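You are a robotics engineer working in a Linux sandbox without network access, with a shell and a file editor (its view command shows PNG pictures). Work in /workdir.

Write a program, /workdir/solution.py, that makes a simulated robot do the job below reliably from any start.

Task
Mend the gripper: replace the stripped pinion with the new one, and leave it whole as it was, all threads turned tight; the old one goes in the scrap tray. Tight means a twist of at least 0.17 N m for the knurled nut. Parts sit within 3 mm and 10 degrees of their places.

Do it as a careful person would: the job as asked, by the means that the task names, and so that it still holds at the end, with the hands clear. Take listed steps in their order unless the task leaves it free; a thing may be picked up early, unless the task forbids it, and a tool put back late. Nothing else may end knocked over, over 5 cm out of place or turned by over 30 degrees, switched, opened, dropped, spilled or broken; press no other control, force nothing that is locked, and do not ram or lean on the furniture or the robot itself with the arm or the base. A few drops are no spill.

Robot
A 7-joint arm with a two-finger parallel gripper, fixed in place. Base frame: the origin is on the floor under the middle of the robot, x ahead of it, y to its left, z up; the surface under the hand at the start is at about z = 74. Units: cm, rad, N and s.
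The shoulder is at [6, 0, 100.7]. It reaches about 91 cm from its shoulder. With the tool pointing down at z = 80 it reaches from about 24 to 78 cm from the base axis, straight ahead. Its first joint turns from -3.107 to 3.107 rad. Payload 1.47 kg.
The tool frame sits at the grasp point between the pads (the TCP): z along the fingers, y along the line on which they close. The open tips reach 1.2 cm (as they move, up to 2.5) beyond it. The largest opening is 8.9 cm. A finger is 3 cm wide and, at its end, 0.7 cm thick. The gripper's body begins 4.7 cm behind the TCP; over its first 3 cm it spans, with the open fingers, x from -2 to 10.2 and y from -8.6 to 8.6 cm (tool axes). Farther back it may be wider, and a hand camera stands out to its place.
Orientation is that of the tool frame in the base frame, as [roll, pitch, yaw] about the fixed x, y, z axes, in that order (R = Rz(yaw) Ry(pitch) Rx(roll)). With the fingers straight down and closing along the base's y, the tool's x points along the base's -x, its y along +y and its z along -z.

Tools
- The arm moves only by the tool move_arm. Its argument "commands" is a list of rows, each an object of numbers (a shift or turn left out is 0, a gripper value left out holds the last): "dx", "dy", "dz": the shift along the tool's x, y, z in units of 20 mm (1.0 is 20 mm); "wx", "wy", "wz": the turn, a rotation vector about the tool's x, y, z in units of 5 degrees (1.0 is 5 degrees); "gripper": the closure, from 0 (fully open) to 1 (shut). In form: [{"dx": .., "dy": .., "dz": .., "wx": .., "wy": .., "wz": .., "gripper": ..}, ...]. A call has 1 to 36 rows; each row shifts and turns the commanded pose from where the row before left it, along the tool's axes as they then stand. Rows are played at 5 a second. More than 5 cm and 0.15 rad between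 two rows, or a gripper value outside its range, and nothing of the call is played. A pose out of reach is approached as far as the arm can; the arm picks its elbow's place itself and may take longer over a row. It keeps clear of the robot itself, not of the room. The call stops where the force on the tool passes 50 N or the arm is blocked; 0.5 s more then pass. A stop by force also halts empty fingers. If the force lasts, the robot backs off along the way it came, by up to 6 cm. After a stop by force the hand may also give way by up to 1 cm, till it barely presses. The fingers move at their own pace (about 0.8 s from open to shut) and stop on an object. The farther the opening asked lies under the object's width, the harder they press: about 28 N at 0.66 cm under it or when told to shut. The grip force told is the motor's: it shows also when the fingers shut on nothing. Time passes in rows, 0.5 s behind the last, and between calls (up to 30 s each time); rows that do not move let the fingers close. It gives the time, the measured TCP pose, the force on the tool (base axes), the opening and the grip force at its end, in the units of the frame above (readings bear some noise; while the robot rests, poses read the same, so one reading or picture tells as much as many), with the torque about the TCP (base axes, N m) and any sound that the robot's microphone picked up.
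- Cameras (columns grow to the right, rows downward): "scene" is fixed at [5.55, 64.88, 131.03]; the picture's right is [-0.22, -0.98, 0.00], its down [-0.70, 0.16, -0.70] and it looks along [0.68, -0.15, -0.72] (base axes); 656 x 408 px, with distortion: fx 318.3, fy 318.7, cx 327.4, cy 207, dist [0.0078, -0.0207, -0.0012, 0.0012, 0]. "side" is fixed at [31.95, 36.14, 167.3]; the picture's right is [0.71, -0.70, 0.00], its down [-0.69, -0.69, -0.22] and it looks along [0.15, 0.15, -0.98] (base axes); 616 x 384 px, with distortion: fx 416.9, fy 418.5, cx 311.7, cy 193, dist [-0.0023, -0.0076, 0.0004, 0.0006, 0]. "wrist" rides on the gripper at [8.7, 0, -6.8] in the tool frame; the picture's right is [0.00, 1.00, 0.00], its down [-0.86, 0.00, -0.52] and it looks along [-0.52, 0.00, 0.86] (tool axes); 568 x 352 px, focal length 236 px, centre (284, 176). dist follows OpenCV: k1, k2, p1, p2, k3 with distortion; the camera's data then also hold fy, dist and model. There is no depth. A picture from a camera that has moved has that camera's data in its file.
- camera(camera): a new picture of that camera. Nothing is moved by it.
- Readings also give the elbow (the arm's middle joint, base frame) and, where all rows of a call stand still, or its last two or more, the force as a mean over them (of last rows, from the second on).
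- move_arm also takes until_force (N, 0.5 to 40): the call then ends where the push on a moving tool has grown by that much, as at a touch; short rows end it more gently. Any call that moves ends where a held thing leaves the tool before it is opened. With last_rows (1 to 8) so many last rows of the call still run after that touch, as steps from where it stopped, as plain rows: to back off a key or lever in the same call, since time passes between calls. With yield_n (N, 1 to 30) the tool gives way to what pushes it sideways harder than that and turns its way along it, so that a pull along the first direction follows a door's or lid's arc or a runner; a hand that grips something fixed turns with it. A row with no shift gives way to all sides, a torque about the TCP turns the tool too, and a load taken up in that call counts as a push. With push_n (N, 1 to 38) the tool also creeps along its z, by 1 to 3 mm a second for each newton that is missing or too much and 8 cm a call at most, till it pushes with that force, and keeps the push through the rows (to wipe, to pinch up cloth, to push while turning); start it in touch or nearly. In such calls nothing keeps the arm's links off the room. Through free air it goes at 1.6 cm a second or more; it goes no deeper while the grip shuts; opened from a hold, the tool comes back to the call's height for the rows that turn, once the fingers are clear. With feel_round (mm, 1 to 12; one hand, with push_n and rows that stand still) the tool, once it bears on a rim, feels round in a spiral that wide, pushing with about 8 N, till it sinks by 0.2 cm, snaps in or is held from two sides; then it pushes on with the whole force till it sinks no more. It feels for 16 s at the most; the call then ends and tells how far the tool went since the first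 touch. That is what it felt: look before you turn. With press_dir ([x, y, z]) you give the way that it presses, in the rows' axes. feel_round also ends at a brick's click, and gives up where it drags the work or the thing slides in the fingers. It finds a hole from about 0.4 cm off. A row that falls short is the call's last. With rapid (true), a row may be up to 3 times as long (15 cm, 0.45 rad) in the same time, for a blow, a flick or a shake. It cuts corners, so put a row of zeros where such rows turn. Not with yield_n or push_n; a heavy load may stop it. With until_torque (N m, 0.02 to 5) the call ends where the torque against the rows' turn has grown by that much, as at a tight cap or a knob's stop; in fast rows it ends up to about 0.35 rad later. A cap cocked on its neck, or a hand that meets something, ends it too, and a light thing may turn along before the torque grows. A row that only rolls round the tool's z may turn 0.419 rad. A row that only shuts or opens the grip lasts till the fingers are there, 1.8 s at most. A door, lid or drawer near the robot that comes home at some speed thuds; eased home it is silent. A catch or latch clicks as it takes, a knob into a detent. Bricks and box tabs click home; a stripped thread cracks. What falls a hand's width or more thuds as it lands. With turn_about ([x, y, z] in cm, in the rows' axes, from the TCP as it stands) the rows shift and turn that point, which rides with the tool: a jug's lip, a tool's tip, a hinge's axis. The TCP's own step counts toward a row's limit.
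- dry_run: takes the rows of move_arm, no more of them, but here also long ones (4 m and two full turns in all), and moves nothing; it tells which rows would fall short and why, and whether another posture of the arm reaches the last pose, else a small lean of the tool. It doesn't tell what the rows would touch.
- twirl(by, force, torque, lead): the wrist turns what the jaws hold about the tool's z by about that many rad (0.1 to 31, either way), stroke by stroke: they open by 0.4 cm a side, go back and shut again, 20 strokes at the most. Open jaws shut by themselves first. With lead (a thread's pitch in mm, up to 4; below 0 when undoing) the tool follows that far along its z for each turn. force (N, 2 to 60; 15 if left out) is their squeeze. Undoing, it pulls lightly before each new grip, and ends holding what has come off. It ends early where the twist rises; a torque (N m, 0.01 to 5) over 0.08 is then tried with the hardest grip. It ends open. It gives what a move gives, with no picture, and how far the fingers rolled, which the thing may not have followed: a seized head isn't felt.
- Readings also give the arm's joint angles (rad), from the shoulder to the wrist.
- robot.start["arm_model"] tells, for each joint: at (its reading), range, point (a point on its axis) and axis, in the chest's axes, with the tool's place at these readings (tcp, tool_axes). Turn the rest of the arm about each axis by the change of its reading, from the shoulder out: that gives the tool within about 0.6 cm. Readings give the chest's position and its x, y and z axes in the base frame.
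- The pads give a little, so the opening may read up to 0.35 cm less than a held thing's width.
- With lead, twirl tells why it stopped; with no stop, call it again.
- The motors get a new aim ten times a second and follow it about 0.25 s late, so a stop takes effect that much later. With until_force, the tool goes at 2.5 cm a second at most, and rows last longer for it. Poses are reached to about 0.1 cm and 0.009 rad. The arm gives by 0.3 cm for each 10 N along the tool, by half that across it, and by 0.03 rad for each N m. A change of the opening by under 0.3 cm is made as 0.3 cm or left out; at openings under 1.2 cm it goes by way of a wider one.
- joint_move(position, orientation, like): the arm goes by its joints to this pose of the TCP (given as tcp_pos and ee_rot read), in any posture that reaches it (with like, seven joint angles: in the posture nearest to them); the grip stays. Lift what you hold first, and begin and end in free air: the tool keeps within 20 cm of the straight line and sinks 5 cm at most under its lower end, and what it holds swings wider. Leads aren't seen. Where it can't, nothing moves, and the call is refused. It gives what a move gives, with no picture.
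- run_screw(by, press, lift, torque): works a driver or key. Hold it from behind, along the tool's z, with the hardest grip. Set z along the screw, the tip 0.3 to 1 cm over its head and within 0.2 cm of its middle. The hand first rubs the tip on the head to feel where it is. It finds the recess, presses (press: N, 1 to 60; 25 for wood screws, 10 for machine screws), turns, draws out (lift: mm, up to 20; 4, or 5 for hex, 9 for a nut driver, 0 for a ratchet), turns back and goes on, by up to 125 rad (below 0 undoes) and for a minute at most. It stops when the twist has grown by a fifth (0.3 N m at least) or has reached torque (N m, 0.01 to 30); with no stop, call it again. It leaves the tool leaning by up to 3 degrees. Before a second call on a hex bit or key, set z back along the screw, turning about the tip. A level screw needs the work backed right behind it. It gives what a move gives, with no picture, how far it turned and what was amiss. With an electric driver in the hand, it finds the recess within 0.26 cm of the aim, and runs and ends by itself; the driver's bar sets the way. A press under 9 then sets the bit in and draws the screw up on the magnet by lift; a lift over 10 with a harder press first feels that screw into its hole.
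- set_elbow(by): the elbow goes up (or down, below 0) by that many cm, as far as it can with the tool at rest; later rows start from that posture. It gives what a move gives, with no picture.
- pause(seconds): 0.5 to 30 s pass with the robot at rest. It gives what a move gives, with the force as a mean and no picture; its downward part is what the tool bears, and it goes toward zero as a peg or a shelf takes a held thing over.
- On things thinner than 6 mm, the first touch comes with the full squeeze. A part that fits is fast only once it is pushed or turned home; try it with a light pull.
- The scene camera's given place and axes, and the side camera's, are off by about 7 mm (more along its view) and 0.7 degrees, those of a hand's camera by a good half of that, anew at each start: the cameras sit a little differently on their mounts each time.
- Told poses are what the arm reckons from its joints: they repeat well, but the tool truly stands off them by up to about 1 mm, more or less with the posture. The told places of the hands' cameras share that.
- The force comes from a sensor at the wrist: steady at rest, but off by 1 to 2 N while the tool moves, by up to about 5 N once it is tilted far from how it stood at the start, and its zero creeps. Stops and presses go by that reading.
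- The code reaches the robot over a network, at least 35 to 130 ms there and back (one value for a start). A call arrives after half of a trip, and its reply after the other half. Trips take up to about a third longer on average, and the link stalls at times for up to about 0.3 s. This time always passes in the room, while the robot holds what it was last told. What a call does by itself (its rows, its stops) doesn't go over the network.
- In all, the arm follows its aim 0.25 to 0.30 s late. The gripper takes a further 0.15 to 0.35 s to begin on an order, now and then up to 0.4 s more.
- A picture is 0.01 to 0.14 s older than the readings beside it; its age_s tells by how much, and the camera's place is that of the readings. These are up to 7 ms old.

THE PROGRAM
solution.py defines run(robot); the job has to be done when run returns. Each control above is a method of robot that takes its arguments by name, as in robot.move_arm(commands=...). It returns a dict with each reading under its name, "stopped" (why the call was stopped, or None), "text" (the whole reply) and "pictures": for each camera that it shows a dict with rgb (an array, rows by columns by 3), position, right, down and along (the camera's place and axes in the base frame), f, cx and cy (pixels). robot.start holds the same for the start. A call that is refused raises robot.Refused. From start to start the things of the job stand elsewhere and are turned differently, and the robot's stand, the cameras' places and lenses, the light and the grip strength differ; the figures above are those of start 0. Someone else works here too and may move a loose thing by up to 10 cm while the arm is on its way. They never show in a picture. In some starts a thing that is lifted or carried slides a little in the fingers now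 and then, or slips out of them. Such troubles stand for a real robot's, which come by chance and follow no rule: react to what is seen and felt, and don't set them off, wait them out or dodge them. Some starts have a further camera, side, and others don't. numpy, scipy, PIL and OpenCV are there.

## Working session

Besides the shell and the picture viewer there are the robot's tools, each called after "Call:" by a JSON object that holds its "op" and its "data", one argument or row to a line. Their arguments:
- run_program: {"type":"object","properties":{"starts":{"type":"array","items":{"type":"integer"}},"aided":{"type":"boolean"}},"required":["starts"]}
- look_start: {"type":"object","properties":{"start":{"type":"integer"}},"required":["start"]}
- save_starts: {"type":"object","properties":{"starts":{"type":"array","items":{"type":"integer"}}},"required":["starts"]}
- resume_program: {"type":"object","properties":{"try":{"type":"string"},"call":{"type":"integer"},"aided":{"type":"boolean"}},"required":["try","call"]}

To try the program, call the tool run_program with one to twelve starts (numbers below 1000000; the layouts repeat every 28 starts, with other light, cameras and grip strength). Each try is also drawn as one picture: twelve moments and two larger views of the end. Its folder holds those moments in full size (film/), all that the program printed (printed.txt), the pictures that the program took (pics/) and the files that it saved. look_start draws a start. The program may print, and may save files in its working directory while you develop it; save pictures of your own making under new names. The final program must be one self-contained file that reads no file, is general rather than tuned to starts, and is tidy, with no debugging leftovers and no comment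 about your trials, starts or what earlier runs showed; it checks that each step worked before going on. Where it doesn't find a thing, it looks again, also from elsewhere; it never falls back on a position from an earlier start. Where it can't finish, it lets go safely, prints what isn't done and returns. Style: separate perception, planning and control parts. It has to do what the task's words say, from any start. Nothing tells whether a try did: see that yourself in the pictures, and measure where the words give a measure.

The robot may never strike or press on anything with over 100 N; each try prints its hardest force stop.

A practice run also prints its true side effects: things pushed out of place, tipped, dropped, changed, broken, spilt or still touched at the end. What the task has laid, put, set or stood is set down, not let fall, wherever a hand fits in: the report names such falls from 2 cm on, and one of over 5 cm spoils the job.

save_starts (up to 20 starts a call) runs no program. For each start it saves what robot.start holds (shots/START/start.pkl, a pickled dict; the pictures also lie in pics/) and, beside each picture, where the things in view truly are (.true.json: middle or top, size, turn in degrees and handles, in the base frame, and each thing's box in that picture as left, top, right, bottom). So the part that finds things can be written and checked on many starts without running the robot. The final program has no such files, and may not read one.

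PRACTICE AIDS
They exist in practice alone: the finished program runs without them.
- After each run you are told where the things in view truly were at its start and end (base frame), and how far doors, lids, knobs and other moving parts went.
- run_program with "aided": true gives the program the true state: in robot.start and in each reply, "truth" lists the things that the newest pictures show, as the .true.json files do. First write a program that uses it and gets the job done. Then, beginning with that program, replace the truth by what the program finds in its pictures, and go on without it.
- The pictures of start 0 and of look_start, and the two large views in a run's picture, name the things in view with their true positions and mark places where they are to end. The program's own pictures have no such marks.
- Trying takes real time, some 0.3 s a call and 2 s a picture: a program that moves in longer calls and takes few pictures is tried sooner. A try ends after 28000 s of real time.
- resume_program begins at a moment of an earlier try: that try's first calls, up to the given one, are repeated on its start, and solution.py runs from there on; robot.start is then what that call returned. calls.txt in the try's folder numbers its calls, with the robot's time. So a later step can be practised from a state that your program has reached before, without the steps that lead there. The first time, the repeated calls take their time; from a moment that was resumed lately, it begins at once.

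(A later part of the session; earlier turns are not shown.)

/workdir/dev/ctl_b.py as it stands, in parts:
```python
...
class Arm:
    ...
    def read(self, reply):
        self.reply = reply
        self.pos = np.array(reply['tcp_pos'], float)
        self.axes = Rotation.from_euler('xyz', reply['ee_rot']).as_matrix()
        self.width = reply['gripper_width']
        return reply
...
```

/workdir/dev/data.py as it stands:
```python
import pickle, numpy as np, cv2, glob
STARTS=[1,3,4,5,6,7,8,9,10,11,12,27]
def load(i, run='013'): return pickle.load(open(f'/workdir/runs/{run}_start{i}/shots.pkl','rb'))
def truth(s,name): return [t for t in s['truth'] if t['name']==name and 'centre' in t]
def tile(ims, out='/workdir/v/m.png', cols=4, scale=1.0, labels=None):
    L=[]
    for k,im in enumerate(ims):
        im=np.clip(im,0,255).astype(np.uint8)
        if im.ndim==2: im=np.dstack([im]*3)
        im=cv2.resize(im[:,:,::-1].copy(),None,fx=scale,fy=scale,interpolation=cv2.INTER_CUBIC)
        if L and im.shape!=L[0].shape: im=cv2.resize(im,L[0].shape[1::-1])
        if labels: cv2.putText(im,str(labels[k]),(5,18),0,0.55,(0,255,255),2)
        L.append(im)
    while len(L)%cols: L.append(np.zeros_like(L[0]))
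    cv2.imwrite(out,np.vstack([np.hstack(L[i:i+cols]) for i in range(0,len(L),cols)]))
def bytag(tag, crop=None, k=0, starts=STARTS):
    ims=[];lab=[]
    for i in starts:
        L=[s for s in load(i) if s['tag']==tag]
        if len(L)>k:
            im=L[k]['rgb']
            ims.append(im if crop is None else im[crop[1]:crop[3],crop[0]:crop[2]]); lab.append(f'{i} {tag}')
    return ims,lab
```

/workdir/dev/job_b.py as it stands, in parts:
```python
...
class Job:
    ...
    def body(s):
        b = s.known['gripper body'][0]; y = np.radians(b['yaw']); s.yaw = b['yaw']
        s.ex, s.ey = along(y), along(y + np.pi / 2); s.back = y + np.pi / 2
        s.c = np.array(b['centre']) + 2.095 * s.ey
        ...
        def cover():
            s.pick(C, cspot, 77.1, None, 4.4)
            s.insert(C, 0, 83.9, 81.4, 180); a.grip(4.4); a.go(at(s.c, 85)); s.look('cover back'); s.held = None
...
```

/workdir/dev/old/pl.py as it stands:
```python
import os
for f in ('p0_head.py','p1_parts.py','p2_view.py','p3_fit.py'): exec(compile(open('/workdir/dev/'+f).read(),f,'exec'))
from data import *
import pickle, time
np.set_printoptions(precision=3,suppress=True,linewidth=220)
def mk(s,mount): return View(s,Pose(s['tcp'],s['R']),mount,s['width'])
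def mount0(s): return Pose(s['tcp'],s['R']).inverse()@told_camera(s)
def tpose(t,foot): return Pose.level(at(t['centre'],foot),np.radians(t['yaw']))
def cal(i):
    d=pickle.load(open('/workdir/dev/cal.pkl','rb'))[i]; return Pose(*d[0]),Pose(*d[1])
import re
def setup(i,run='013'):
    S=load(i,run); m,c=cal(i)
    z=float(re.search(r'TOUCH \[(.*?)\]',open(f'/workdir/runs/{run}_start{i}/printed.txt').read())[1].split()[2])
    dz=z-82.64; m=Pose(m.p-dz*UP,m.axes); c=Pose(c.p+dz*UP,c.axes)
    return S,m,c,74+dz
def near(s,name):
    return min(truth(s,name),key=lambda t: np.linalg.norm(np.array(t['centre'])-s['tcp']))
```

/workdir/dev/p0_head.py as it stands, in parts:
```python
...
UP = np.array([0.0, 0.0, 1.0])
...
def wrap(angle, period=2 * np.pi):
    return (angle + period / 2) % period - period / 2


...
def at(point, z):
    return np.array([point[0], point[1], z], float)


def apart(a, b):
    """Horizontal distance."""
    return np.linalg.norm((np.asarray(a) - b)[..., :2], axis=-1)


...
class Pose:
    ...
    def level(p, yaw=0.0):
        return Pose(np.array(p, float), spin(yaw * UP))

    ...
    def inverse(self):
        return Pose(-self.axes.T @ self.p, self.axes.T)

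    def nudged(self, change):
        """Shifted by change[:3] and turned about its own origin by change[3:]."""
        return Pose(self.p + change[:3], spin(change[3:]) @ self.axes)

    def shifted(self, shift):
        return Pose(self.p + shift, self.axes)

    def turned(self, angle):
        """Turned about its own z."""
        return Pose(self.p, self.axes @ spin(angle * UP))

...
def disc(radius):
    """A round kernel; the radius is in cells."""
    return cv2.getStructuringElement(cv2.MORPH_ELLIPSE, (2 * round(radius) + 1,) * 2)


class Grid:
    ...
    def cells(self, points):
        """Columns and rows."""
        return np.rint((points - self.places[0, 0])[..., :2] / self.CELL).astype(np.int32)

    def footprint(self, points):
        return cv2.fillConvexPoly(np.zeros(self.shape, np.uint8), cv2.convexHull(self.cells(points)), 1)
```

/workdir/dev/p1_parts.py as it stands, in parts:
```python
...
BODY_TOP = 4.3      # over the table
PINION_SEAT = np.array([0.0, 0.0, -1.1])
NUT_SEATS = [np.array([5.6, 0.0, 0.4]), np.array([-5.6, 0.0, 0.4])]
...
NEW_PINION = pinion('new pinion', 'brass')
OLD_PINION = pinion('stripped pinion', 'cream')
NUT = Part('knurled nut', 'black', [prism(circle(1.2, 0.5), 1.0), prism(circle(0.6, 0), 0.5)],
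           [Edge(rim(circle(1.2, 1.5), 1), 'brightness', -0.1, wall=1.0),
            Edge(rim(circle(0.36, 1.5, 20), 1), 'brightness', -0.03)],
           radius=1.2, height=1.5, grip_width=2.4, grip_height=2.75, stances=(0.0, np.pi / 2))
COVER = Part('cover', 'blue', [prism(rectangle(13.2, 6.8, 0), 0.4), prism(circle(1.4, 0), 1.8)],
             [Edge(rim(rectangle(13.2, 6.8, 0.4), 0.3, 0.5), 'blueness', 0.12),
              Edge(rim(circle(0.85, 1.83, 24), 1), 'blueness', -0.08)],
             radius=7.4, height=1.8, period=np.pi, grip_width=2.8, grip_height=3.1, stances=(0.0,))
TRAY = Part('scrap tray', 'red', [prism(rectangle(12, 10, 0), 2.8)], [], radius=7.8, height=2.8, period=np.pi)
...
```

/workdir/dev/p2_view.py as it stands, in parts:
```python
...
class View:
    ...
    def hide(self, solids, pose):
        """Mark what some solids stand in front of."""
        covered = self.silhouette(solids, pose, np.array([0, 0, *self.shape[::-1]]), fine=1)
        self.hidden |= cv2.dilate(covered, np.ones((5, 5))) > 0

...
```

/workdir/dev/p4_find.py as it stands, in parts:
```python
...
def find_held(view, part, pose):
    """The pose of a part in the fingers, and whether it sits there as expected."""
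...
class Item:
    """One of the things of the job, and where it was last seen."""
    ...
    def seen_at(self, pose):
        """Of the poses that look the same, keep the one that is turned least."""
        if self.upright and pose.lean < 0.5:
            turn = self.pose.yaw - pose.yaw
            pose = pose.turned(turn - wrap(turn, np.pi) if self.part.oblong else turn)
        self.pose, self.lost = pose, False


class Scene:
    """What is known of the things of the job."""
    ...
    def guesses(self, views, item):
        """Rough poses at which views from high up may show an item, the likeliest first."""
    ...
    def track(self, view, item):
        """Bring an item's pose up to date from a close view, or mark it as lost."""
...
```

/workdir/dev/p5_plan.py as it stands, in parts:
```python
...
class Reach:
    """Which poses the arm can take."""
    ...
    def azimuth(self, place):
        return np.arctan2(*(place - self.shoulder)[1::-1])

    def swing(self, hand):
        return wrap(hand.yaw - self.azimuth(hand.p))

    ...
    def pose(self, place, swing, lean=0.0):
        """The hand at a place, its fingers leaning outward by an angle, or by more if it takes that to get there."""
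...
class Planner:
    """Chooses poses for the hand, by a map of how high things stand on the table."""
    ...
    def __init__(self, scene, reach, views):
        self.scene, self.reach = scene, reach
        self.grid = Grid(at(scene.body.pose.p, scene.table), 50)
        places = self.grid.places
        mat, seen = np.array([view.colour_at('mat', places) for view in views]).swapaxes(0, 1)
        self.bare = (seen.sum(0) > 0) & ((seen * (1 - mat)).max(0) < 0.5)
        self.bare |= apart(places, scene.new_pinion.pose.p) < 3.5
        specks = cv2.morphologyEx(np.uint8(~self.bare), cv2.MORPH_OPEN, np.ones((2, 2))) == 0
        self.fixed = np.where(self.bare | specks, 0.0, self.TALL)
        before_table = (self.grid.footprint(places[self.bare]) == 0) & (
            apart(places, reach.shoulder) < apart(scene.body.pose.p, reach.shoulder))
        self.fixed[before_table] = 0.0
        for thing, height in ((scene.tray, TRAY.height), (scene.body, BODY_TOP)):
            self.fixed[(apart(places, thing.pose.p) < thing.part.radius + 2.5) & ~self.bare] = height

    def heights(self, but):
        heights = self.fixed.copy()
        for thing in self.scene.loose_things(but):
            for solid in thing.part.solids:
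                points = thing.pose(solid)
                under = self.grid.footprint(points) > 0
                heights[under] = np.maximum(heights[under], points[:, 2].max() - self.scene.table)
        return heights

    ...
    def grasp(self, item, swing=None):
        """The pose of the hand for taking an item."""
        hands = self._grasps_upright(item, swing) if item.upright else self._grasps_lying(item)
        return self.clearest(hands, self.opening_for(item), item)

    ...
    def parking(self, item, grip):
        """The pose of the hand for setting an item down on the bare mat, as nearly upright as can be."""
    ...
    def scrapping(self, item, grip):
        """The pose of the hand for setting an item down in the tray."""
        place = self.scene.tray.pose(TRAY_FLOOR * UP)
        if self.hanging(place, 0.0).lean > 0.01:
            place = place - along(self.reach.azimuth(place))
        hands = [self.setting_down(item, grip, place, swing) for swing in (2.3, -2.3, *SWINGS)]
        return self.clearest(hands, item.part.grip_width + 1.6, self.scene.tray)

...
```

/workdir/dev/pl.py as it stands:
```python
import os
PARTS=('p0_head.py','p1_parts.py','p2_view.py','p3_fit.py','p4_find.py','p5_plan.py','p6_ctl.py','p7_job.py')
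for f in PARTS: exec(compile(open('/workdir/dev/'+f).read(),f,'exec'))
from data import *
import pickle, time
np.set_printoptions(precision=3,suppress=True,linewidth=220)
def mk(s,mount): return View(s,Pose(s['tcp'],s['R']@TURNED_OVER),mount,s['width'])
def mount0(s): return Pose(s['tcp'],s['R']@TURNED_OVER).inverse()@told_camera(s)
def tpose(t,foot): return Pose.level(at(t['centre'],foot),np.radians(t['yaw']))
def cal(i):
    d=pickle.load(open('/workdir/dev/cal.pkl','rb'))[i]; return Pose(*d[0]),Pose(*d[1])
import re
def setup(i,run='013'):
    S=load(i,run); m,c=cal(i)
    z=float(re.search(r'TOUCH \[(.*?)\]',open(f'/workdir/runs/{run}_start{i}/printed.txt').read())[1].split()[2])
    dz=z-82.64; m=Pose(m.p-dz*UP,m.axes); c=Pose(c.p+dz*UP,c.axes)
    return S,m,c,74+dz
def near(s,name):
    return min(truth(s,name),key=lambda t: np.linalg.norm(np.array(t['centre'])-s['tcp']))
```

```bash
                raise Setback(f'the {item.part.name} slipped out of the fingers')

    def check_grip(self, view):
        """Measure how the held item sits in the fingers."""
        pose, sound = find_held(view, self.held.part, view.hand @ self.grip)
        if not sound:
            raise Setback(f'the {self.held.part.name} has shifted in the fingers')
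        self.grip = view.hand.inverse() @ pose

    def let_go(self):
        self.arm.grip(self.held_width + 1.6)
        self.held = None

    def set_down(self, hand, level):
        """Lower the held item until it touches, let go, and see where it stands."""
        arm, item = self.arm, self.held
        arm.go(hand.shifted(2 * UP), guard=6)
        touched = arm.probe(-3, 3)
        self.check_held()
        if not touched:
            raise Setback(f'nothing was felt under the {item.part.name}')
        self.let_go()
        tumbles = item.pose.lean > 0.3
        item.pose = Pose.level(at(item.pose.p, level), item.pose.yaw)
        arm.go(arm.pose.shifted(4 * UP), guard=8)
        if tumbles or not self.stays(item, 1.0):
            self.search(item)

    def park(self, item):
        """Set the held item down on the mat."""
        hand = self.planner.parking(item, self.grip)
        self.travel(hand)
        self.set_down(hand, self.scene.table)

    def recover(self):
        """After a setback, get the hand out of the way with whatever it still holds."""
        try:
            self.check_held()
        except Setback as setback:
            print(f'Also, {setback}.')
        if not self.held:
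            self.arm.grip(min(max(self.arm.opening + 1.6, 3.2), WIDEST))
        rise_to(self.arm, self.scene.table + CARRY)


class Repair:
    """The steps of the repair."""

    def __init__(self, arm):
        scene, views = Survey(arm).carry_out()
        self.arm, self.scene = arm, scene
        self.handler = Handler(arm, scene, views)
        self.planner = self.handler.planner

    def steps(self):
        scene, park = self.scene, self.handler.park
        return [('take off the first nut', scene.nuts[0], park),
                ('take off the second nut', scene.nuts[1], park),
                ('take off the cover', scene.cover, park),
                ('put the stripped pinion in the scrap tray', scene.old_pinion, self.scrap),
                ('fit the new pinion', scene.new_pinion, self.fit_pinion),
                ('put the cover back', scene.cover, self.fit_cover),
                ('screw the first nut tight', scene.nuts[0], self.fit_nut),
                ('screw the second nut tight', scene.nuts[1], self.fit_nut)]

    def move(self, item, put):
        """Take an item and put it somewhere; after a setback, start again with a fresh grip."""
        for _ in range(ATTEMPTS):
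            try:
                if self.handler.held:
                    self.handler.park(item)
                self.take(item)
                return put(item)
            except Setback as setback:
                print(f'Trying again: {setback}.')
                self.handler.recover()
        raise Hopeless(f'too many setbacks with the {item.part.name}')

    def take(self, item):
        """Get an item into the hand, upright; one that lies or is far off is first stood up close by."""
        handler = self.handler
        for _ in range(ATTEMPTS):
            if item.lost:
                handler.search(item)
            if self.scene.stud_under(item) is None:
                handler.pick(item)
            else:
                self.unscrew(item)
            if handler.grip.lean < 0.04:
                return
            handler.park(item)
        raise Setback(f'the {item.part.name} would not stand up')

    def unscrew(self, nut):
        arm = self.arm
        left = self.scene.stud_under(nut)[2] + THREAD_LENGTH - nut.pose.p[2]
        self.handler.reach_round(nut, swing=-STROKE / 2)
        for _ in range(16):
            if arm.twist(STROKE) or abs(arm.opening - NUT.grip_width) > 0.4:
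                break
            left -= STROKE_RISE
            if left < 0 and arm.comes_free():
                return self.handler.hold(nut, Pose.level(-NUT.grip_height * UP))
            arm.wind_back(-STROKE, NUT.grip_width + 1, STROKE_RISE if left > 0 else 0.0)
        nut.lost = True
        raise Setback('the nut did not come off')

    def scrap(self, pinion):
        handler, scene = self.handler, self.scene
        hand = handler.home_in(scene.tray, lambda: self.planner.scrapping(pinion, handler.grip), TRAY.height, 1.0)
        handler.set_down(hand, scene.table + TRAY_FLOOR)
        if not scene.track(handler.look(), scene.tray):
            handler.search(scene.tray)
        if not scene.over(scene.tray, pinion.pose(pinion.part.middle), -1.0):
            raise Setback('the stripped pinion is not in the tray')

    def fit_pinion(self, pinion):
        self.fit(pinion, self.scene.body, PINION_SEAT, depth=1.7)

    def fit_cover(self, cover):
        self.fit(cover, self.scene.body, ZERO, depth=1.9)

    def fit_nut(self, nut):
        seat = NUT_SEATS[self.scene.nuts.index(nut)]
        self.fit(nut, self.scene.cover, seat + THREAD_LENGTH * UP, depth=STUD_LENGTH - THREAD_LENGTH)
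        self.tighten(nut)
        self.confirm(nut, self.scene.cover, seat, tolerance=0.15)

    def fit(self, item, base, seat, depth):
        """Lower the held item to a seat on the body or the cover; it slides on over a depth."""
        arm, handler = self.arm, self.handler
        target = self.aim(item, base, seat)
        hand = self.planner.fitting(item, handler.grip, target)
        arm.go(hand.shifted((depth + 0.6) * UP), guard=6)
        arm.settle(hand.shifted((depth + 0.6) * UP))
        arm.probe(-(depth + 1.1), 4)
        for remedy in (arm.feel_for_hole, lambda: arm.rock(0.2), None):
            handler.check_held()
            if item.pose.p[2] < target.p[2] + 0.3:
                break
            if not remedy:
                raise Setback(f'the {item.part.name} did not go in')
            remedy()
        handler.let_go()
        self.confirm(item, base, seat, tolerance=0.25)

    def aim(self, item, base, seat):
        """Carry the held item over a seat, and measure both."""
        handler = self.handler
        for _ in range(ATTEMPTS):
            if base.lost:
                handler.search(base)
            before = base.pose.p
            handler.travel(self.planner.fitting(item, handler.grip, base.pose @ Pose.level(seat)))
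            view = self.arm.look()
            handler.check_grip(view)
            view.hide(item.part.solids, view.hand @ handler.grip)
            if self.scene.track(view, base) and apart(base.pose.p, before) < 1.0:
                self.scene.body.pose = base.pose
                return base.pose @ Pose.level(seat)
        raise Setback(f'the {base.part.name} could not be followed')

    def confirm(self, item, base, seat, tolerance):
        """Look from above whether an item sits on its seat; seen aslant, one that is too high seems aside."""
        handler, scene = self.handler, self.scene
        handler.travel(Pose(base.pose(seat), base.pose.turned(np.pi / 2).axes))
        view = handler.look()
        if item is not scene.cover:
            scene.track(view, base)
        item.pose = base.pose @ Pose.level(seat)
        if not scene.track(view, item) or apart(item.pose.p, base.pose(seat)) > tolerance + (item is scene.cover):
            item.lost = True
            raise Setback(f'the {item.part.name} does not sit on its seat')

    def tighten(self, nut):
        arm = self.arm
        self.handler.reach_round(nut, swing=STROKE / 2)
        for _ in range(int(THREAD_LENGTH / STROKE_RISE) - 1):
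            if arm.twist(-STROKE, torque=0.08):
                break
            arm.wind_back(STROKE, NUT.grip_width + 1, -STROKE_RISE)
        if not arm.twirl_tight(TIGHT):
            nut.lost = True
            raise Setback('the nut did not come tight')

    def withdraw(self):
        """Set down what is still held, and take the hand away."""
        handler = self.handler
        handler.recover()
        if handler.held:
            handler.park(handler.held)
        handler.travel(self.arm.reach.pose(self.scene.body.pose.p, self.arm.swing))
        rise_to(self.arm, self.scene.table + 22, WIDEST)


def run(robot):
    arm = Arm(robot)
    try:
        repair = Repair(arm)
    except (Hopeless, Setback) as trouble:
        print(f'Nothing is done: {trouble}.')
        return
    steps = repair.steps()
    try:
        while steps:
            repair.move(*steps[0][1:])
            print(f'Done: {steps.pop(0)[0]}.')
    except (Hopeless, Setback) as trouble:
        print(f'Giving up: {trouble}. Not done: {"; ".join(step[0] for step in steps)}.')
    try:
        repair.withdraw()
    except (Hopeless, Setback) as trouble:
        print(f'The hand could not be taken clear: {trouble}.')
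E
sed -i "s/for f in ('p0_head.py','p1_parts.py','p2_view.py','p3_fit.py')/for f in PARTS/; 1a PARTS=('p0_head.py','p1_parts.py','p2_view.py','p3_fit.py','p4_find.py','p5_plan.py','p6_ctl.py','p7_job.py')" pl.py
cat > t9.py <<'E'
from pl import *
import json
for i in range(28):
    s=pickle.load(open(f'../shots/{i}/start.pkl','rb')); out=[]
    T=sum([json.load(open(f))['things'] for f in glob.glob(f'../shots/{i}/pics/*.true.json')],[])
    t=[np.array(t['centre']) for t in T if t['name']=='gripper cover']
    hand=Pose(np.array(s['tcp_pos']),Rotation.from_euler('xyz',s['ee_rot']).as_matrix()@TURNED_OVER); t0=time.time()
    for n,p in s['pictures'].items():
        v=View(p,hand,hand.inverse()@told_camera(p),8.9) if n=='wrist' else View(p)
        out.append((n,[(round(float(apart(q.p,t[0])),1) if t else q.p,round(o,2)) for q,o in find_covers([v],np.array([6,0,0]),85) if 30<apart(q.p,[6,0,0])<80]))
    print(i,out,round(time.time()-t0,1))
E
python3 t9.py
```

```text
    116 qN N qN -N F [N, N, -N] w N t N  []
    108 qN N qN -N F [-N, N, -N] w N t N  []
     81 qN N qN -N F [-N, -N, -N] w N t N  []
     78 qN N qN -N F [N, -N, -N] w N t N  []
     70 qN N qN N F [-N, N, -N] w N t N  []
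     69 qN N qN -N F [N, N, N] w N t N  []
     69 qN N qN -N F [-N, N, N] w N t N  []
     59 qN N qN N F [N, N, N] w N t N  []
     56 qN N qN -N F [-N, -N, N] w N t N  []
     51 qN N qN N F [N, N, -N] w N t N  []
STUCK gripper cover 0.5899999999999892
clock: 324.2
tcp_pos: [32.04, 57.07, 81.38]
ee_rot: [-3.134, -0.014, 0.822]
contact_force: [-0.2, 1.0, 0.3]
mean force: [-0.72, -0.16, 4.45]
torque: [0.07, 0.12, 0.0]
gripper_width: 2.79
grasp_force: 27.7
joint angles: [0.93, 0.705, 0.274, 1.517, -0.216, 0.934, 0.447]
elbow: [18.5, 19.19, 119.71]
joints allow a turn about the tool's z of: [3.142, -3.84]
the tool went since the first touch: [0.01, -0.09, -0.46]
chest position: [-0.01, 0.0, 100.72]
chest axes: [[1.0, -0.0001, 0.0], [0.0001, 1.0, 0.0], [0.0, 0.0, 1.0]]
stopped in row 10: it sank and bears again, or is held from two sides; the commanded pose is now the measured one
   INHAND gripper cover felt [-0.04 -0.03  2.18] yaw -90.1 tilt 0 w 2.79 [32.0, 57.1, 79.2] 324.2
grip 4.4 4.45 0.0 [0.0, -0.1, -0.1]
go [32.03 57.13 85.  ] err [0.   0.04 0.06] [-0.001 -0.001 -0.   ] tilt 0.00 q3 0.281 q7 0.44 F [0.0, 0.1, 0.1] w 4.45 t 326.6  []
go [32.03 57.17 85.06] err [ 0.01  0.   -0.03] [-0.001 -0.001 -0.   ] tilt 0.00 q3 0.281 q7 0.44 F [0.1, 0.0, 0.0] w 4.45 t 327.7  []
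go [17.9 58.7 85. ] err [-0.06 -0.02  0.12] [-0.002  0.     0.   ] tilt 0.00 q3 0.7 q7 -1.21 F [0.2, 0.0, 0.1] w 4.04 t 331.5  []
go [17.9 58.7 81. ] err [-0.05  0.02  0.13] [-0.001  0.001 -0.001] tilt 0.00 q3 0.665 q7 -1.183 F [-0.1, -0.1, -0.1] w 4.04 t 332.7  []
go [17.9  58.7  78.75] err [-0.07 -0.08  0.02] [-0.003  0.001 -0.001] tilt 0.00 q3 0.644 q7 -1.169 F [-0.2, 0.1, 0.0] w 4.04 t 333.8  []
0 [('scene', [(1.3, 0.83)]), ('wrist', [(0.5, 0.84)]), ('side', [(0.8, 0.84)])] 0.4
1 [('scene', [(1.3, 0.83)]), ('wrist', [(0.4, 0.77), (34.2, 0.57), (34.8, 0.5)]), ('side', [(1.0, 0.83)])] 0.5
2 [('scene', [(1.4, 0.84)]), ('wrist', []), ('side', [(1.3, 0.84)])] 0.5
3 [('scene', [(0.5, 0.83)]), ('wrist', [(0.6, 0.76)]), ('side', [(0.9, 0.84)])] 0.5
4 [('scene', [(2.1, 0.64)]), ('wrist', [(0.3, 0.84)]), ('side', [(0.7, 0.85)])] 0.5
5 [('scene', [(1.0, 0.84)]), ('wrist', []), ('side', [(0.8, 0.85)])] 0.5
6 [('scene', [(1.1, 0.69)]), ('wrist', [(0.3, 0.83)]), ('side', [(0.4, 0.81)])] 0.4
7 [('scene', [(2.3, 0.8)]), ('wrist', [(0.3, 0.78)]), ('side', [(0.5, 0.84)])] 0.4
8 [('scene', [(0.8, 0.83)]), ('wrist', [(1.8, 0.55)]), ('side', [(0.7, 0.85)])] 0.4
9 [('scene', [(0.6, 0.84)]), ('wrist', [(0.8, 0.84)]), ('side', [(0.7, 0.75)])] 0.4
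10 [('scene', [(0.8, 0.83)]), ('wrist', [(0.6, 0.81)]), ('side', [(1.2, 0.82)])] 0.4
11 [('scene', [(1.1, 0.84)]), ('wrist', [(0.4, 0.76)]), ('side', [(0.6, 0.84)])] 0.4
12 [('scene', [(0.7, 0.83)]), ('wrist', [(0.7, 0.77)]), ('side', [(0.2, 0.85)])] 0.5
13 [('scene', [(0.7, 0.83)]), ('wrist', [(1.5, 0.69)]), ('side', [(0.5, 0.84)])] 0.5
14 [('scene', [(0.8, 0.82)]), ('wrist', [(0.3, 0.78), (21.7, 0.56)]), ('side', [(0.3, 0.84)])] 0.4
15 [('scene', [(1.0, 0.82)]), ('wrist', [(1.3, 0.78)]), ('side', [(0.6, 0.84)])] 0.4
16 [('scene', [(2.8, 0.61)]), ('wrist', [(0.4, 0.82), (24.1, 0.56)]), ('side', [(0.8, 0.84)])] 0.5
17 [('scene', [(0.7, 0.84)]), ('wrist', []), ('side', [(0.5, 0.83)])] 0.4
18 [('scene', [(1.8, 0.68)]), ('wrist', [(0.3, 0.79)]), ('side', [(0.5, 0.84)])] 0.4
19 [('scene', [(0.6, 0.82)]), ('wrist', [(0.3, 0.8)]), ('side', [(0.5, 0.83)])] 0.4
20 [('scene', [(1.2, 0.71)]), ('wrist', [(0.8, 0.83)]), ('side', [(0.4, 0.85)])] 0.4
21 [('scene', [(1.2, 0.82)]), ('wrist', [(0.9, 0.81)]), ('side', [(1.2, 0.84)])] 0.4
22 [('scene', [(0.6, 0.84)]), ('wrist', [(0.5, 0.83)]), ('side', [(0.5, 0.84)])] 0.5
23 [('scene', [(0.8, 0.8)]), ('wrist', [(0.4, 0.83)]), ('side', [(0.2, 0.83)])] 0.4
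24 [('scene', [(0.6, 0.85)]), ('wrist', [(0.2, 0.83)]), ('side', [(0.4, 0.84)])] 0.4
25 [('scene', [(1.6, 0.85)]), ('wrist', [(1.2, 0.8)]), ('side', [(1.1, 0.85)])] 0.3
26 [('scene', [(0.4, 0.84)]), ('wrist', [(0.3, 0.79)]), ('side', [(0.6, 0.82)])] 0.5
27 [('scene', [(0.6, 0.85)]), ('wrist', [(0.2, 0.74), (27.8, 0.55)]), ('side', [(0.8, 0.84)])] 0.5
```

```bash
cd /workdir/dev; cat > t10.py <<'E'
from pl import *
R={}
def add(k,*v): R.setdefault(k,[]).append(np.concatenate([np.ravel(a) for a in v]))
ims=[]
reach=Reach(np.array([6,0,100.7]))
for i in STARTS:
    S,m,c,T=setup(i)
    if abs(wrap(c.yaw+np.pi/2-reach.azimuth(c.p)))>np.pi/2: c=c.turned(np.pi)
    sc=Scene(T,c); V=[mk(s,m) for s in S[:3]]; t0=time.time(); out=[]
    for item,name in ((sc.tray,'scrap tray'),(sc.new_pinion,'pinion')):
        G=sc.guesses(V,item); t=truth(S[2],name)[0]['centre']
        out.append([round(float(apart(g.p,t)),2) for g in G]); item.seen_at(G[0])
    t1=time.time(); P=Planner(sc,reach,V); res=[]
    for it in (*sc.nuts,sc.cover):
        g=Pose.level(-it.part.grip_height*UP,-np.pi/2); h=P.parking(it,g); it.pose=h@g; res.append(h)
    for it in (sc.new_pinion,*sc.nuts): res.append(P.grasp(it))
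    res.append(P.scrapping(sc.old_pinion,Pose.level(-3.8*UP)))
    print(i,out,[(round(reach.swing(h),1),round(h.lean,2),round(h.p[2]-T,2),round(float(apart(h.p,c.p)))) for h in res],round(t1-t0,1),round(time.time()-t1,1))
    H=P.heights(None); im=np.dstack([np.clip(H*25,0,160)+(H>20)*60]*3).astype(np.uint8); im[...,1]+=np.uint8(P.bare)*50
    im=cv2.resize(im,None,fx=2,fy=2,interpolation=cv2.INTER_NEAREST)
    for h,col in zip(res[2:],((0,100,255),(255,255,0),(255,0,255),(255,0,255),(255,0,0))):
        q=P.grid.cells(h(np.array([[-2,-8.6,4.7],[10.2,-8.6,4.7],[10.2,8.6,4.7],[-2,8.6,4.7]])))*2; cv2.polylines(im,[q],True,col,1)
    ims.append(im[::-1][60:-60,60:-60].copy())
tile(ims,labels=STARTS)
E
python3 t10.py
```

```text
1 [[0.84], [0.23]] [(np.float64(1.6), np.float64(0.0), np.float64(2.75), 13), (np.float64(-0.8), np.float64(0.0), np.float64(2.75), 14), (np.float64(1.6), np.float64(0.0), np.float64(3.1), 19), (np.float64(1.6), np.float64(0.0), np.float64(3.8), 40), (np.float64(1.6), np.float64(0.0), np.float64(2.75), 13), (np.float64(-0.8), np.float64(0.0), np.float64(2.75), 14), (np.float64(2.3), np.float64(0.0), np.float64(4.2), 26)] 0.2 0.3
3 [[0.78], [0.08, 55.24]] [(np.float64(2.3), np.float64(0.0), np.float64(2.75), 12), (np.float64(-2.3), np.float64(0.0), np.float64(2.75), 13), (np.float64(0.8), np.float64(0.0), np.float64(3.1), 18), (np.float64(1.6), np.float64(0.0), np.float64(3.8), 21), (np.float64(2.3), np.float64(0.0), np.float64(2.75), 12), (np.float64(0.0), np.float64(0.0), np.float64(2.75), 13), (np.float64(0.0), np.float64(0.0), np.float64(4.2), 28)] 0.2 0.4
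4 [[1.13], [0.17]] [(np.float64(0.0), np.float64(0.0), np.float64(2.75), 12), (np.float64(2.3), np.float64(0.0), np.float64(2.75), 13), (np.float64(1.6), np.float64(0.0), np.float64(3.1), 18), (np.float64(2.3), np.float64(0.0), np.float64(3.8), 26), (np.float64(0.0), np.float64(0.0), np.float64(2.75), 12), (np.float64(2.3), np.float64(0.0), np.float64(2.75), 13), (np.float64(2.3), np.float64(0.0), np.float64(4.2), 25)] 0.2 0.4
5 [[0.55, 0.05], [0.07]] [(np.float64(0.8), np.float64(0.0), np.float64(2.75), 13), (np.float64(-1.6), np.float64(0.0), np.float64(2.75), 14), (np.float64(0.8), np.float64(0.0), np.float64(3.1), 23), (np.float64(1.6), np.float64(0.0), np.float64(3.8), 15), (np.float64(0.8), np.float64(0.0), np.float64(2.75), 13), (np.float64(-1.6), np.float64(0.0), np.float64(2.75), 14), (np.float64(2.3), np.float64(0.0), np.float64(4.2), 29)] 0.2 0.3
6 [[1.25], [0.16]] [(np.float64(-2.3), np.float64(0.0), np.float64(2.75), 12), (np.float64(-0.8), np.float64(0.0), np.float64(2.75), 13), (np.float64(1.6), np.float64(0.0), np.float64(3.1), 18), (np.float64(0.0), np.float64(0.0), np.float64(3.8), 20), (np.float64(-2.3), np.float64(0.0), np.float64(2.75), 12), (np.float64(-0.8), np.float64(0.0), np.float64(2.75), 13), (np.float64(1.6), np.float64(0.0), np.float64(4.2), 30)] 0.2 0.4
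7 [[0.18], [0.34]] [(np.float64(-2.3), np.float64(0.0), np.float64(2.75), 12), (np.float64(-0.8), np.float64(0.0), np.float64(2.75), 13), (np.float64(1.6), np.float64(0.0), np.float64(3.1), 18), (np.float64(2.3), np.float64(0.0), np.float64(3.8), 24), (np.float64(-2.3), np.float64(0.0), np.float64(2.75), 12), (np.float64(0.8), np.float64(0.0), np.float64(2.75), 13), (np.float64(2.3), np.float64(0.0), np.float64(4.2), 23)] 0.2 0.4
8 [[1.62], [0.18]] [(np.float64(0.0), np.float64(0.0), np.float64(2.75), 12), (np.float64(-1.6), np.float64(0.0), np.float64(2.75), 13), (np.float64(-0.8), np.float64(0.0), np.float64(3.1), 17), (np.float64(2.6), np.float64(0.18), np.float64(4.04), 21), (np.float64(0.0), np.float64(0.0), np.float64(2.75), 12), (np.float64(-1.6), np.float64(0.0), np.float64(2.75), 13), (np.float64(2.3), np.float64(0.0), np.float64(4.2), 25)] 0.2 0.4
9 [[1.17], [0.13, 66.47]] [(np.float64(1.6), np.float64(0.0), np.float64(2.75), 13), (np.float64(0.8), np.float64(0.0), np.float64(2.75), 13), (np.float64(-1.6), np.float64(0.0), np.float64(3.1), 18), (np.float64(2.3), np.float64(0.0), np.float64(3.8), 33), (np.float64(1.6), np.float64(0.0), np.float64(2.75), 13), (np.float64(0.8), np.float64(0.0), np.float64(2.75), 13), (np.float64(2.3), np.float64(0.0), np.float64(4.2), 25)] 0.2 0.3
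10 [[0.14], [0.12]] [(np.float64(-2.3), np.float64(0.0), np.float64(2.75), 13), (np.float64(1.6), np.float64(0.0), np.float64(2.75), 13), (np.float64(1.6), np.float64(0.0), np.float64(3.1), 18), (np.float64(1.6), np.float64(0.0), np.float64(3.8), 19), (np.float64(-2.3), np.float64(0.0), np.float64(2.75), 13), (np.float64(0.8), np.float64(0.0), np.float64(2.75), 13), (np.float64(2.3), np.float64(0.0), np.float64(4.2), 19)] 0.2 0.4
11 [[1.21, 1.22], [0.07, 1.26]] [(np.float64(1.6), np.float64(0.0), np.float64(2.75), 14), (np.float64(1.6), np.float64(0.0), np.float64(2.75), 14), (np.float64(-0.8), np.float64(0.0), np.float64(3.1), 22), (np.float64(1.6), np.float64(0.0), np.float64(3.8), 14), (np.float64(1.6), np.float64(0.0), np.float64(2.75), 14), (np.float64(1.6), np.float64(0.0), np.float64(2.75), 14), (np.float64(2.3), np.float64(0.16), np.float64(4.41), 28)] 0.2 0.3
12 [[0.2], [0.09, 56.03]] [(np.float64(0.8), np.float64(0.0), np.float64(2.75), 13), (np.float64(1.6), np.float64(0.0), np.float64(2.75), 14), (np.float64(-0.8), np.float64(0.0), np.float64(3.1), 20), (np.float64(1.6), np.float64(0.0), np.float64(3.8), 18), (np.float64(0.8), np.float64(0.0), np.float64(2.75), 13), (np.float64(1.6), np.float64(0.0), np.float64(2.75), 14), (np.float64(2.3), np.float64(0.04), np.float64(4.26), 20)] 0.2 0.4
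27 [[0.3], [0.05]] [(np.float64(0.8), np.float64(0.0), np.float64(2.75), 13), (np.float64(1.6), np.float64(0.0), np.float64(2.75), 14), (np.float64(-0.8), np.float64(0.0), np.float64(3.1), 23), (np.float64(2.6), np.float64(0.32), np.float64(4.18), 14), (np.float64(0.8), np.float64(0.0), np.float64(2.75), 13), (np.float64(-1.6), np.float64(0.0), np.float64(2.75), 14), (np.float64(2.3), np.float64(0.0), np.float64(4.2), 22)] 0.1 0.3
```

View /workdir/v/m.png

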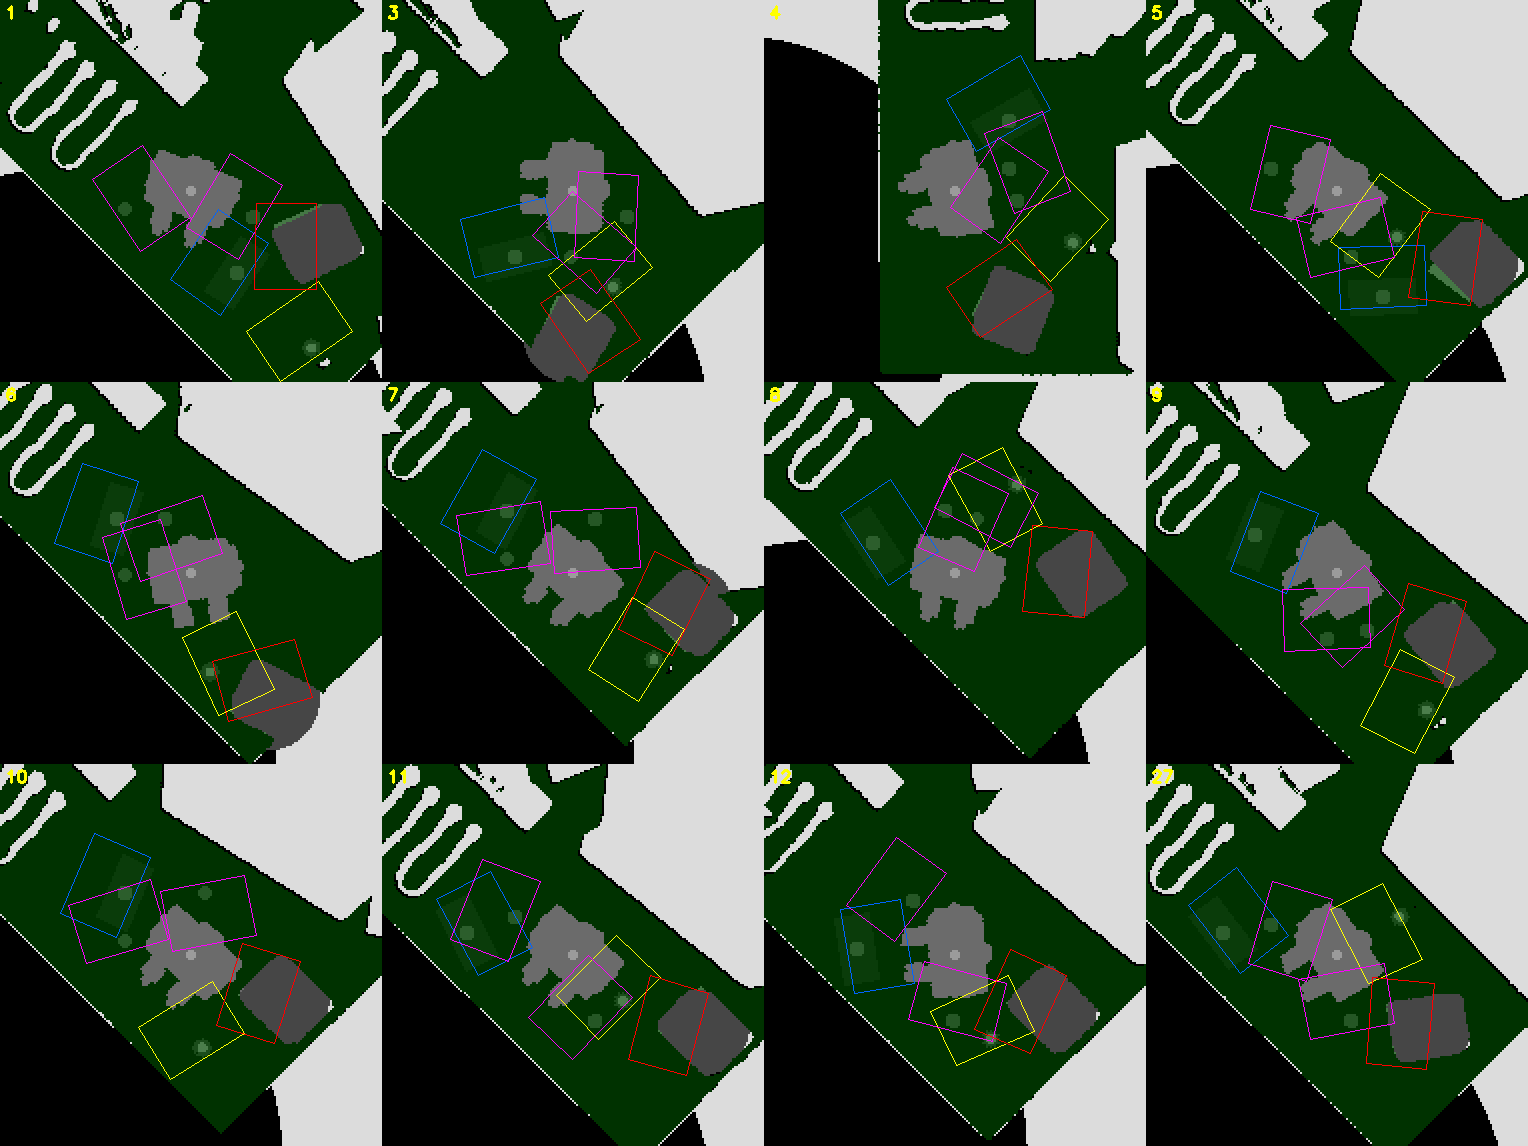

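```bash
cd /workdir/dev; python3 - <<'E'
s=open('p5_plan.py').read()
a=s.index("        self.bare = (seen.sum(0) > 0)"); b=s.index("    def heights")
s=s[:a]+'''        covered = (seen * mat).max(0) < 0.5
        self.bare = ~covered & ((seen * (1 - mat)).max(0) < 0.5)
        self.fixed = np.where(covered, self.TALL, 0.0)
        table_top = cv2.erode(self.grid.footprint(places[self.bare]), disc(3)) > 0
        self.fixed[~table_top & (apart(places, reach.shoulder) < apart(scene.body.pose.p, reach.shoulder))] = 0.0
        for thing, height in ((scene.new_pinion, 0.0), (scene.tray, TRAY.height), (scene.body, BODY_TOP)):
            self.fixed[covered & (apart(places, thing.pose.p) < thing.part.radius + 2)] = height

'''+s[b:]
open('p5_plan.py','w').write(s)
E
cat > t11.py <<'E'
from pl import *
R={}
def add(k,*v): R.setdefault(k,[]).append(np.concatenate([np.ravel(a) for a in v]))
reach=Reach(np.array([6,0,100.7]))
_fe=fit_edges; _fs=fit_shape; Q=[]
def fit_edges(*a,**k): r=_fe(*a,**k); Q.append(r); return r
def fit_shape(*a,**k): r=_fs(*a,**k); Q.append(r); return r
for i in STARTS[:-1]:
    S,m,c,T=setup(i); sc=Scene(T,c); grips={}
    def tr(v,item,tag,t=None):
        Q.clear(); b=item.pose; t0=time.time(); ok=sc.track(v,item)
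        add(tag+':'+item.part.name,ok,Q[0][1],Q[-1][1],apart(item.pose.p,b.p if t is None else t),time.time()-t0)
    for s in S[10:]:
        tag=s['tag']; v=mk(s,m); h=v.hand
        if tag=='nut on':
            tr(v,sc.cover,tag); tr(v,min(sc.nuts,key=lambda n:apart(n.pose.p,h.p)),tag)
        if tag=='old on': tr(v,sc.body,tag); tr(v,sc.old_pinion,tag); sc.body.pose=sc.body.pose.shifted([3,2,0]); tr(v,sc.body,tag+' moved',c.p)
        if tag=='old gripped': tr(v,sc.old_pinion,tag)
        if tag=='new on': sc.new_pinion.pose=sc.body.pose@Pose.level(PINION_SEAT); tr(v,sc.body,tag); tr(v,sc.new_pinion,tag)
        if tag in('tray above','stripped pinion carried','stripped pinion parked'):
            t=truth(s,'scrap tray')[0]; sc.tray.pose=tpose(t,T).nudged(np.array([.7,-.7,0,0,0,.1])); sc.tray.lost=False
            if s['width']<2: v.hide(OLD_PINION.solids,h@Pose.level(-3.8*UP))
            tr(v,sc.tray,tag,np.array(t['centre']))
        if tag=='stripped pinion parked':
            sc.old_pinion.pose=Pose.level(at(h.p,T+0.4)); tr(v,sc.old_pinion,tag); sc.old_pinion.pose=Pose.level(at(h.p+[2,2,0],T+0.4)); tr(v,sc.old_pinion,tag+' moved',h.p)
        if tag=='knurled nut parked':
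            n=Item(NUT,Pose.level(at(h.p,T))); tr(v,n,tag); n=Item(NUT,Pose.level(at(h.p+[4,-3,0],T))); tr(v,n,tag+' moved',h.p)
        if tag=='gripper cover parked':
            t=near(s,'gripper cover'); n=Item(COVER,tpose(t,T)); tr(v,n,tag); n=Item(COVER,tpose(t,T).nudged(np.array([3,3,0,0,0,.4]))); tr(v,n,tag+' moved',h.p)
        if tag=='nut set':
            tr(v,sc.cover,tag); n=Item(NUT,sc.cover.pose@Pose.level(min(NUT_SEATS,key=lambda q:apart(c(q),h.p))+0.6*UP)); tr(v,n,tag)
        if tag=='nut back':
            tr(v,sc.cover,tag); n=Item(NUT,sc.cover.pose@Pose.level(min(NUT_SEATS,key=lambda q:apart(c(q),h.p)))); tr(v,n,tag)
        for name,part in (('knurled nut',NUT),('pinion',NEW_PINION),('gripper cover',COVER)):
            if tag in (name+' above',name+' near'):
                t=near(s,name); it=Item(part,tpose(t,T).shifted([.1,.1,0])); tr(v,it,tag,np.array(t['centre'])); last=it
                if part is NEW_PINION: it2=Item(part,tpose(t,T).shifted([3,5,0])); tr(v,it2,tag+' moved',np.array(t['centre']))
            if tag==name+' gripped' and s['width']>1:
                g=h.inverse()@last.pose; g=g.shifted([0,-g.p[1],0])
            if tag==name+' over' and s['width']>1:
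                Q.clear(); p,ok=find_held(v,part,h@g); t=near(s,name)
                add('held '+name,ok,Q[0][1],Q[-1][1],(h.inverse()@Q[0][0]).p-g.p,(h.inverse()@p).p-g.p,np.degrees(p.lean),np.degrees(wrap(p.yaw-np.radians(t['yaw']),part.period or 1e-9)))
                if not ok: print(i,tag,R['held '+name][-1])
for k in sorted(R):
    a=np.array(R[k]); print(k.ljust(42),len(a),'med',np.median(a,0).round(2),'min',a.min(0).round(2),'max',a.max(0).round(2))
E
python3 t11.py
```

```text
Traceback (most recent call last):
  File "/workdir/dev/t11.py", line 16, in <module>
    tr(v,sc.cover,tag); tr(v,min(sc.nuts,key=lambda n:apart(n.pose.p,h.p)),tag)
    ~~^^^^^^^^^^^^^^^^
  File "/workdir/dev/t11.py", line 12, in tr
    add(tag+':'+item.part.name,ok,Q[0][1],Q[-1][1],apart(item.pose.p,b.p if t is None else t),time.time()-t0)
                                  ~^^^
IndexError: list index out of range
```

```bash
cd /workdir/dev; sed -i 's/^for i in STARTS\[:-1\]:/import pl; pl.fit_edges=fit_edges; pl.fit_shape=fit_shape\nfor i in STARTS[:-1]:/' t11.py; python3 t11.py
```

```text
7 pinion over [ 0.     0.206  0.839 -0.163  0.068  0.     0.511  0.026  0.     0.297  4.835]
gripper cover above:cover                  10 med [1.   1.   1.   0.07 0.01] min [1.   0.95 0.95 0.03 0.01] max [1.   1.   1.   0.18 0.01]
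gripper cover near:cover                   10 med [1.   1.   1.   0.08 0.01] min [1.   0.82 0.82 0.02 0.01] max [1.   1.   1.   0.18 0.01]
gripper cover parked moved:cover           11 med [1.   0.03 1.   0.08 0.05] min [1.   0.   0.86 0.05 0.04] max [1.   0.06 1.   0.17 0.06]
gripper cover parked:cover                 11 med [1.   1.   1.   0.07 0.01] min [1.   0.86 0.86 0.03 0.01] max [1.   1.   1.   0.14 0.02]
held gripper cover                         10 med [ 1.    0.93  0.93  0.03  0.    0.06  0.03  0.    0.06  0.23 -0.05] min [ 1.    0.88  0.88 -0.04 -0.01 -0.11 -0.04 -0.01 -0.11  0.1  -0.35] max [1.   0.98 0.98 0.12 0.04 0.17 0.12 0.04 0.17 0.39 0.53]
held knurled nut                           20 med [ 1.    0.98  0.98 -0.06  0.    0.   -0.06  0.    0.    0.29 -0.  ] min [ 1.    0.71  0.71 -0.11 -0.02 -0.   -0.11 -0.02 -0.    0.06 -0.  ] max [1.   1.   1.   0.05 0.03 0.   0.05 0.03 0.   0.7  0.  ]
held pinion                                11 med [ 1.    0.76  0.95 -0.06 -0.01  0.   -0.01  0.02  0.    0.26  0.07] min [ 0.    0.21  0.84 -0.16 -0.03  0.   -0.02 -0.01  0.    0.11 -0.83] max [1.   1.   0.96 0.02 0.08 0.   0.51 0.05 0.   0.37 4.84]
knurled nut above:knurled nut              20 med [1.   1.   1.   0.06 0.01] min [1.   0.98 0.98 0.02 0.01] max [1.   1.   1.   0.11 0.01]
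knurled nut near:knurled nut               20 med [1.   1.   1.   0.07 0.01] min [1.   0.94 0.94 0.02 0.01] max [1.   1.   1.   0.14 0.01]
knurled nut parked moved:knurled nut       22 med [1.   0.   1.   0.09 0.05] min [1.   0.   1.   0.01 0.05] max [1.   0.35 1.   9.06 0.06]
knurled nut parked:knurled nut             22 med [1.   1.   1.   0.09 0.01] min [1.   1.   1.   0.01 0.01] max [1.   1.   1.   0.15 0.01]
new on:gripper body                        10 med [1.   0.84 0.84 0.03 0.01] min [0.   0.52 0.52 0.   0.01] max [1.   0.88 0.88 0.11 0.05]
new on:new pinion                          10 med [1.   0.74 0.74 0.04 0.01] min [1.   0.64 0.64 0.02 0.01] max [1.   0.86 0.86 0.13 0.01]
nut back:cover                             20 med [1.   0.85 0.85 0.04 0.01] min [1.   0.73 0.73 0.   0.01] max [1.   0.98 0.98 0.19 0.01]
nut back:knurled nut                       20 med [1.   0.73 0.73 0.07 0.01] min [0.   0.52 0.21 0.   0.01] max [1.   0.87 0.87 0.14 0.08]
nut on:cover                               22 med [1.   0.81 0.81 0.06 0.01] min [0.   0.55 0.54 0.   0.01] max [1.   0.89 0.89 0.2  0.05]
nut on:knurled nut                         22 med [1.   0.64 0.64 0.05 0.01] min [0.   0.5  0.17 0.   0.  ] max [1.   0.81 0.81 0.16 0.09]
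nut set:cover                              20 med [1.   0.75 0.75 0.12 0.01] min [0.   0.54 0.54 0.   0.01] max [1.   0.84 0.84 0.26 0.07]
nut set:knurled nut                        20 med [1.   0.9  0.9  0.1  0.01] min [1.   0.83 0.83 0.01 0.  ] max [1.   1.   1.   0.19 0.01]
old gripped:stripped pinion                11 med [1.   0.66 0.66 0.05 0.01] min [0.   0.47 0.43 0.   0.01] max [1.   0.76 0.76 0.14 0.04]
old on moved:gripper body                  11 med [1.   0.11 0.86 0.07 0.05] min [1.   0.09 0.6  0.02 0.04] max [1.   0.21 0.88 0.13 0.05]
old on:gripper body                        11 med [1.   0.86 0.86 0.07 0.01] min [1.   0.6  0.6  0.02 0.01] max [1.   0.88 0.88 0.13 0.01]
old on:stripped pinion                     11 med [1.   0.61 0.61 0.1  0.01] min [0.   0.52 0.5  0.   0.01] max [1.   0.84 0.84 0.15 0.03]
pinion above moved:new pinion              16 med [1.   0.   1.   0.05 0.02] min [1.   0.   0.86 0.02 0.01] max [1.   0.34 1.   0.17 0.03]
pinion above:new pinion                    16 med [1.   1.   1.   0.05 0.01] min [1.   0.91 0.91 0.02 0.01] max [1.   1.   1.   0.17 0.01]
pinion near moved:new pinion               15 med [1.   0.   0.89 0.07 0.02] min [1.   0.   0.73 0.02 0.02] max [1.   0.27 1.   0.54 0.04]
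pinion near:new pinion                     15 med [1.   0.89 0.89 0.07 0.01] min [1.   0.14 0.73 0.02 0.01] max [1.   1.   1.   0.54 0.03]
stripped pinion carried:scrap tray         11 med [1.   0.96 0.96 0.24 0.03] min [1.   0.95 0.95 0.14 0.02] max [1.   0.98 0.98 0.45 0.03]
stripped pinion parked moved:stripped pinion 11 med [1.   0.   0.8  0.11 0.02] min [1.   0.   0.7  0.05 0.02] max [1.   0.06 0.86 0.37 0.02]
stripped pinion parked:scrap tray          11 med [1.   0.89 0.89 0.25 0.03] min [1.   0.86 0.86 0.14 0.02] max [1.   0.9  0.9  0.47 0.04]
stripped pinion parked:stripped pinion     11 med [1.   0.8  0.8  0.11 0.01] min [1.   0.7  0.7  0.05 0.01] max [1.   0.86 0.86 0.37 0.01]
tray above:scrap tray                      11 med [1.   0.97 0.97 0.24 0.03] min [1.   0.95 0.95 0.14 0.02] max [1.   0.98 0.98 0.46 0.04]
```

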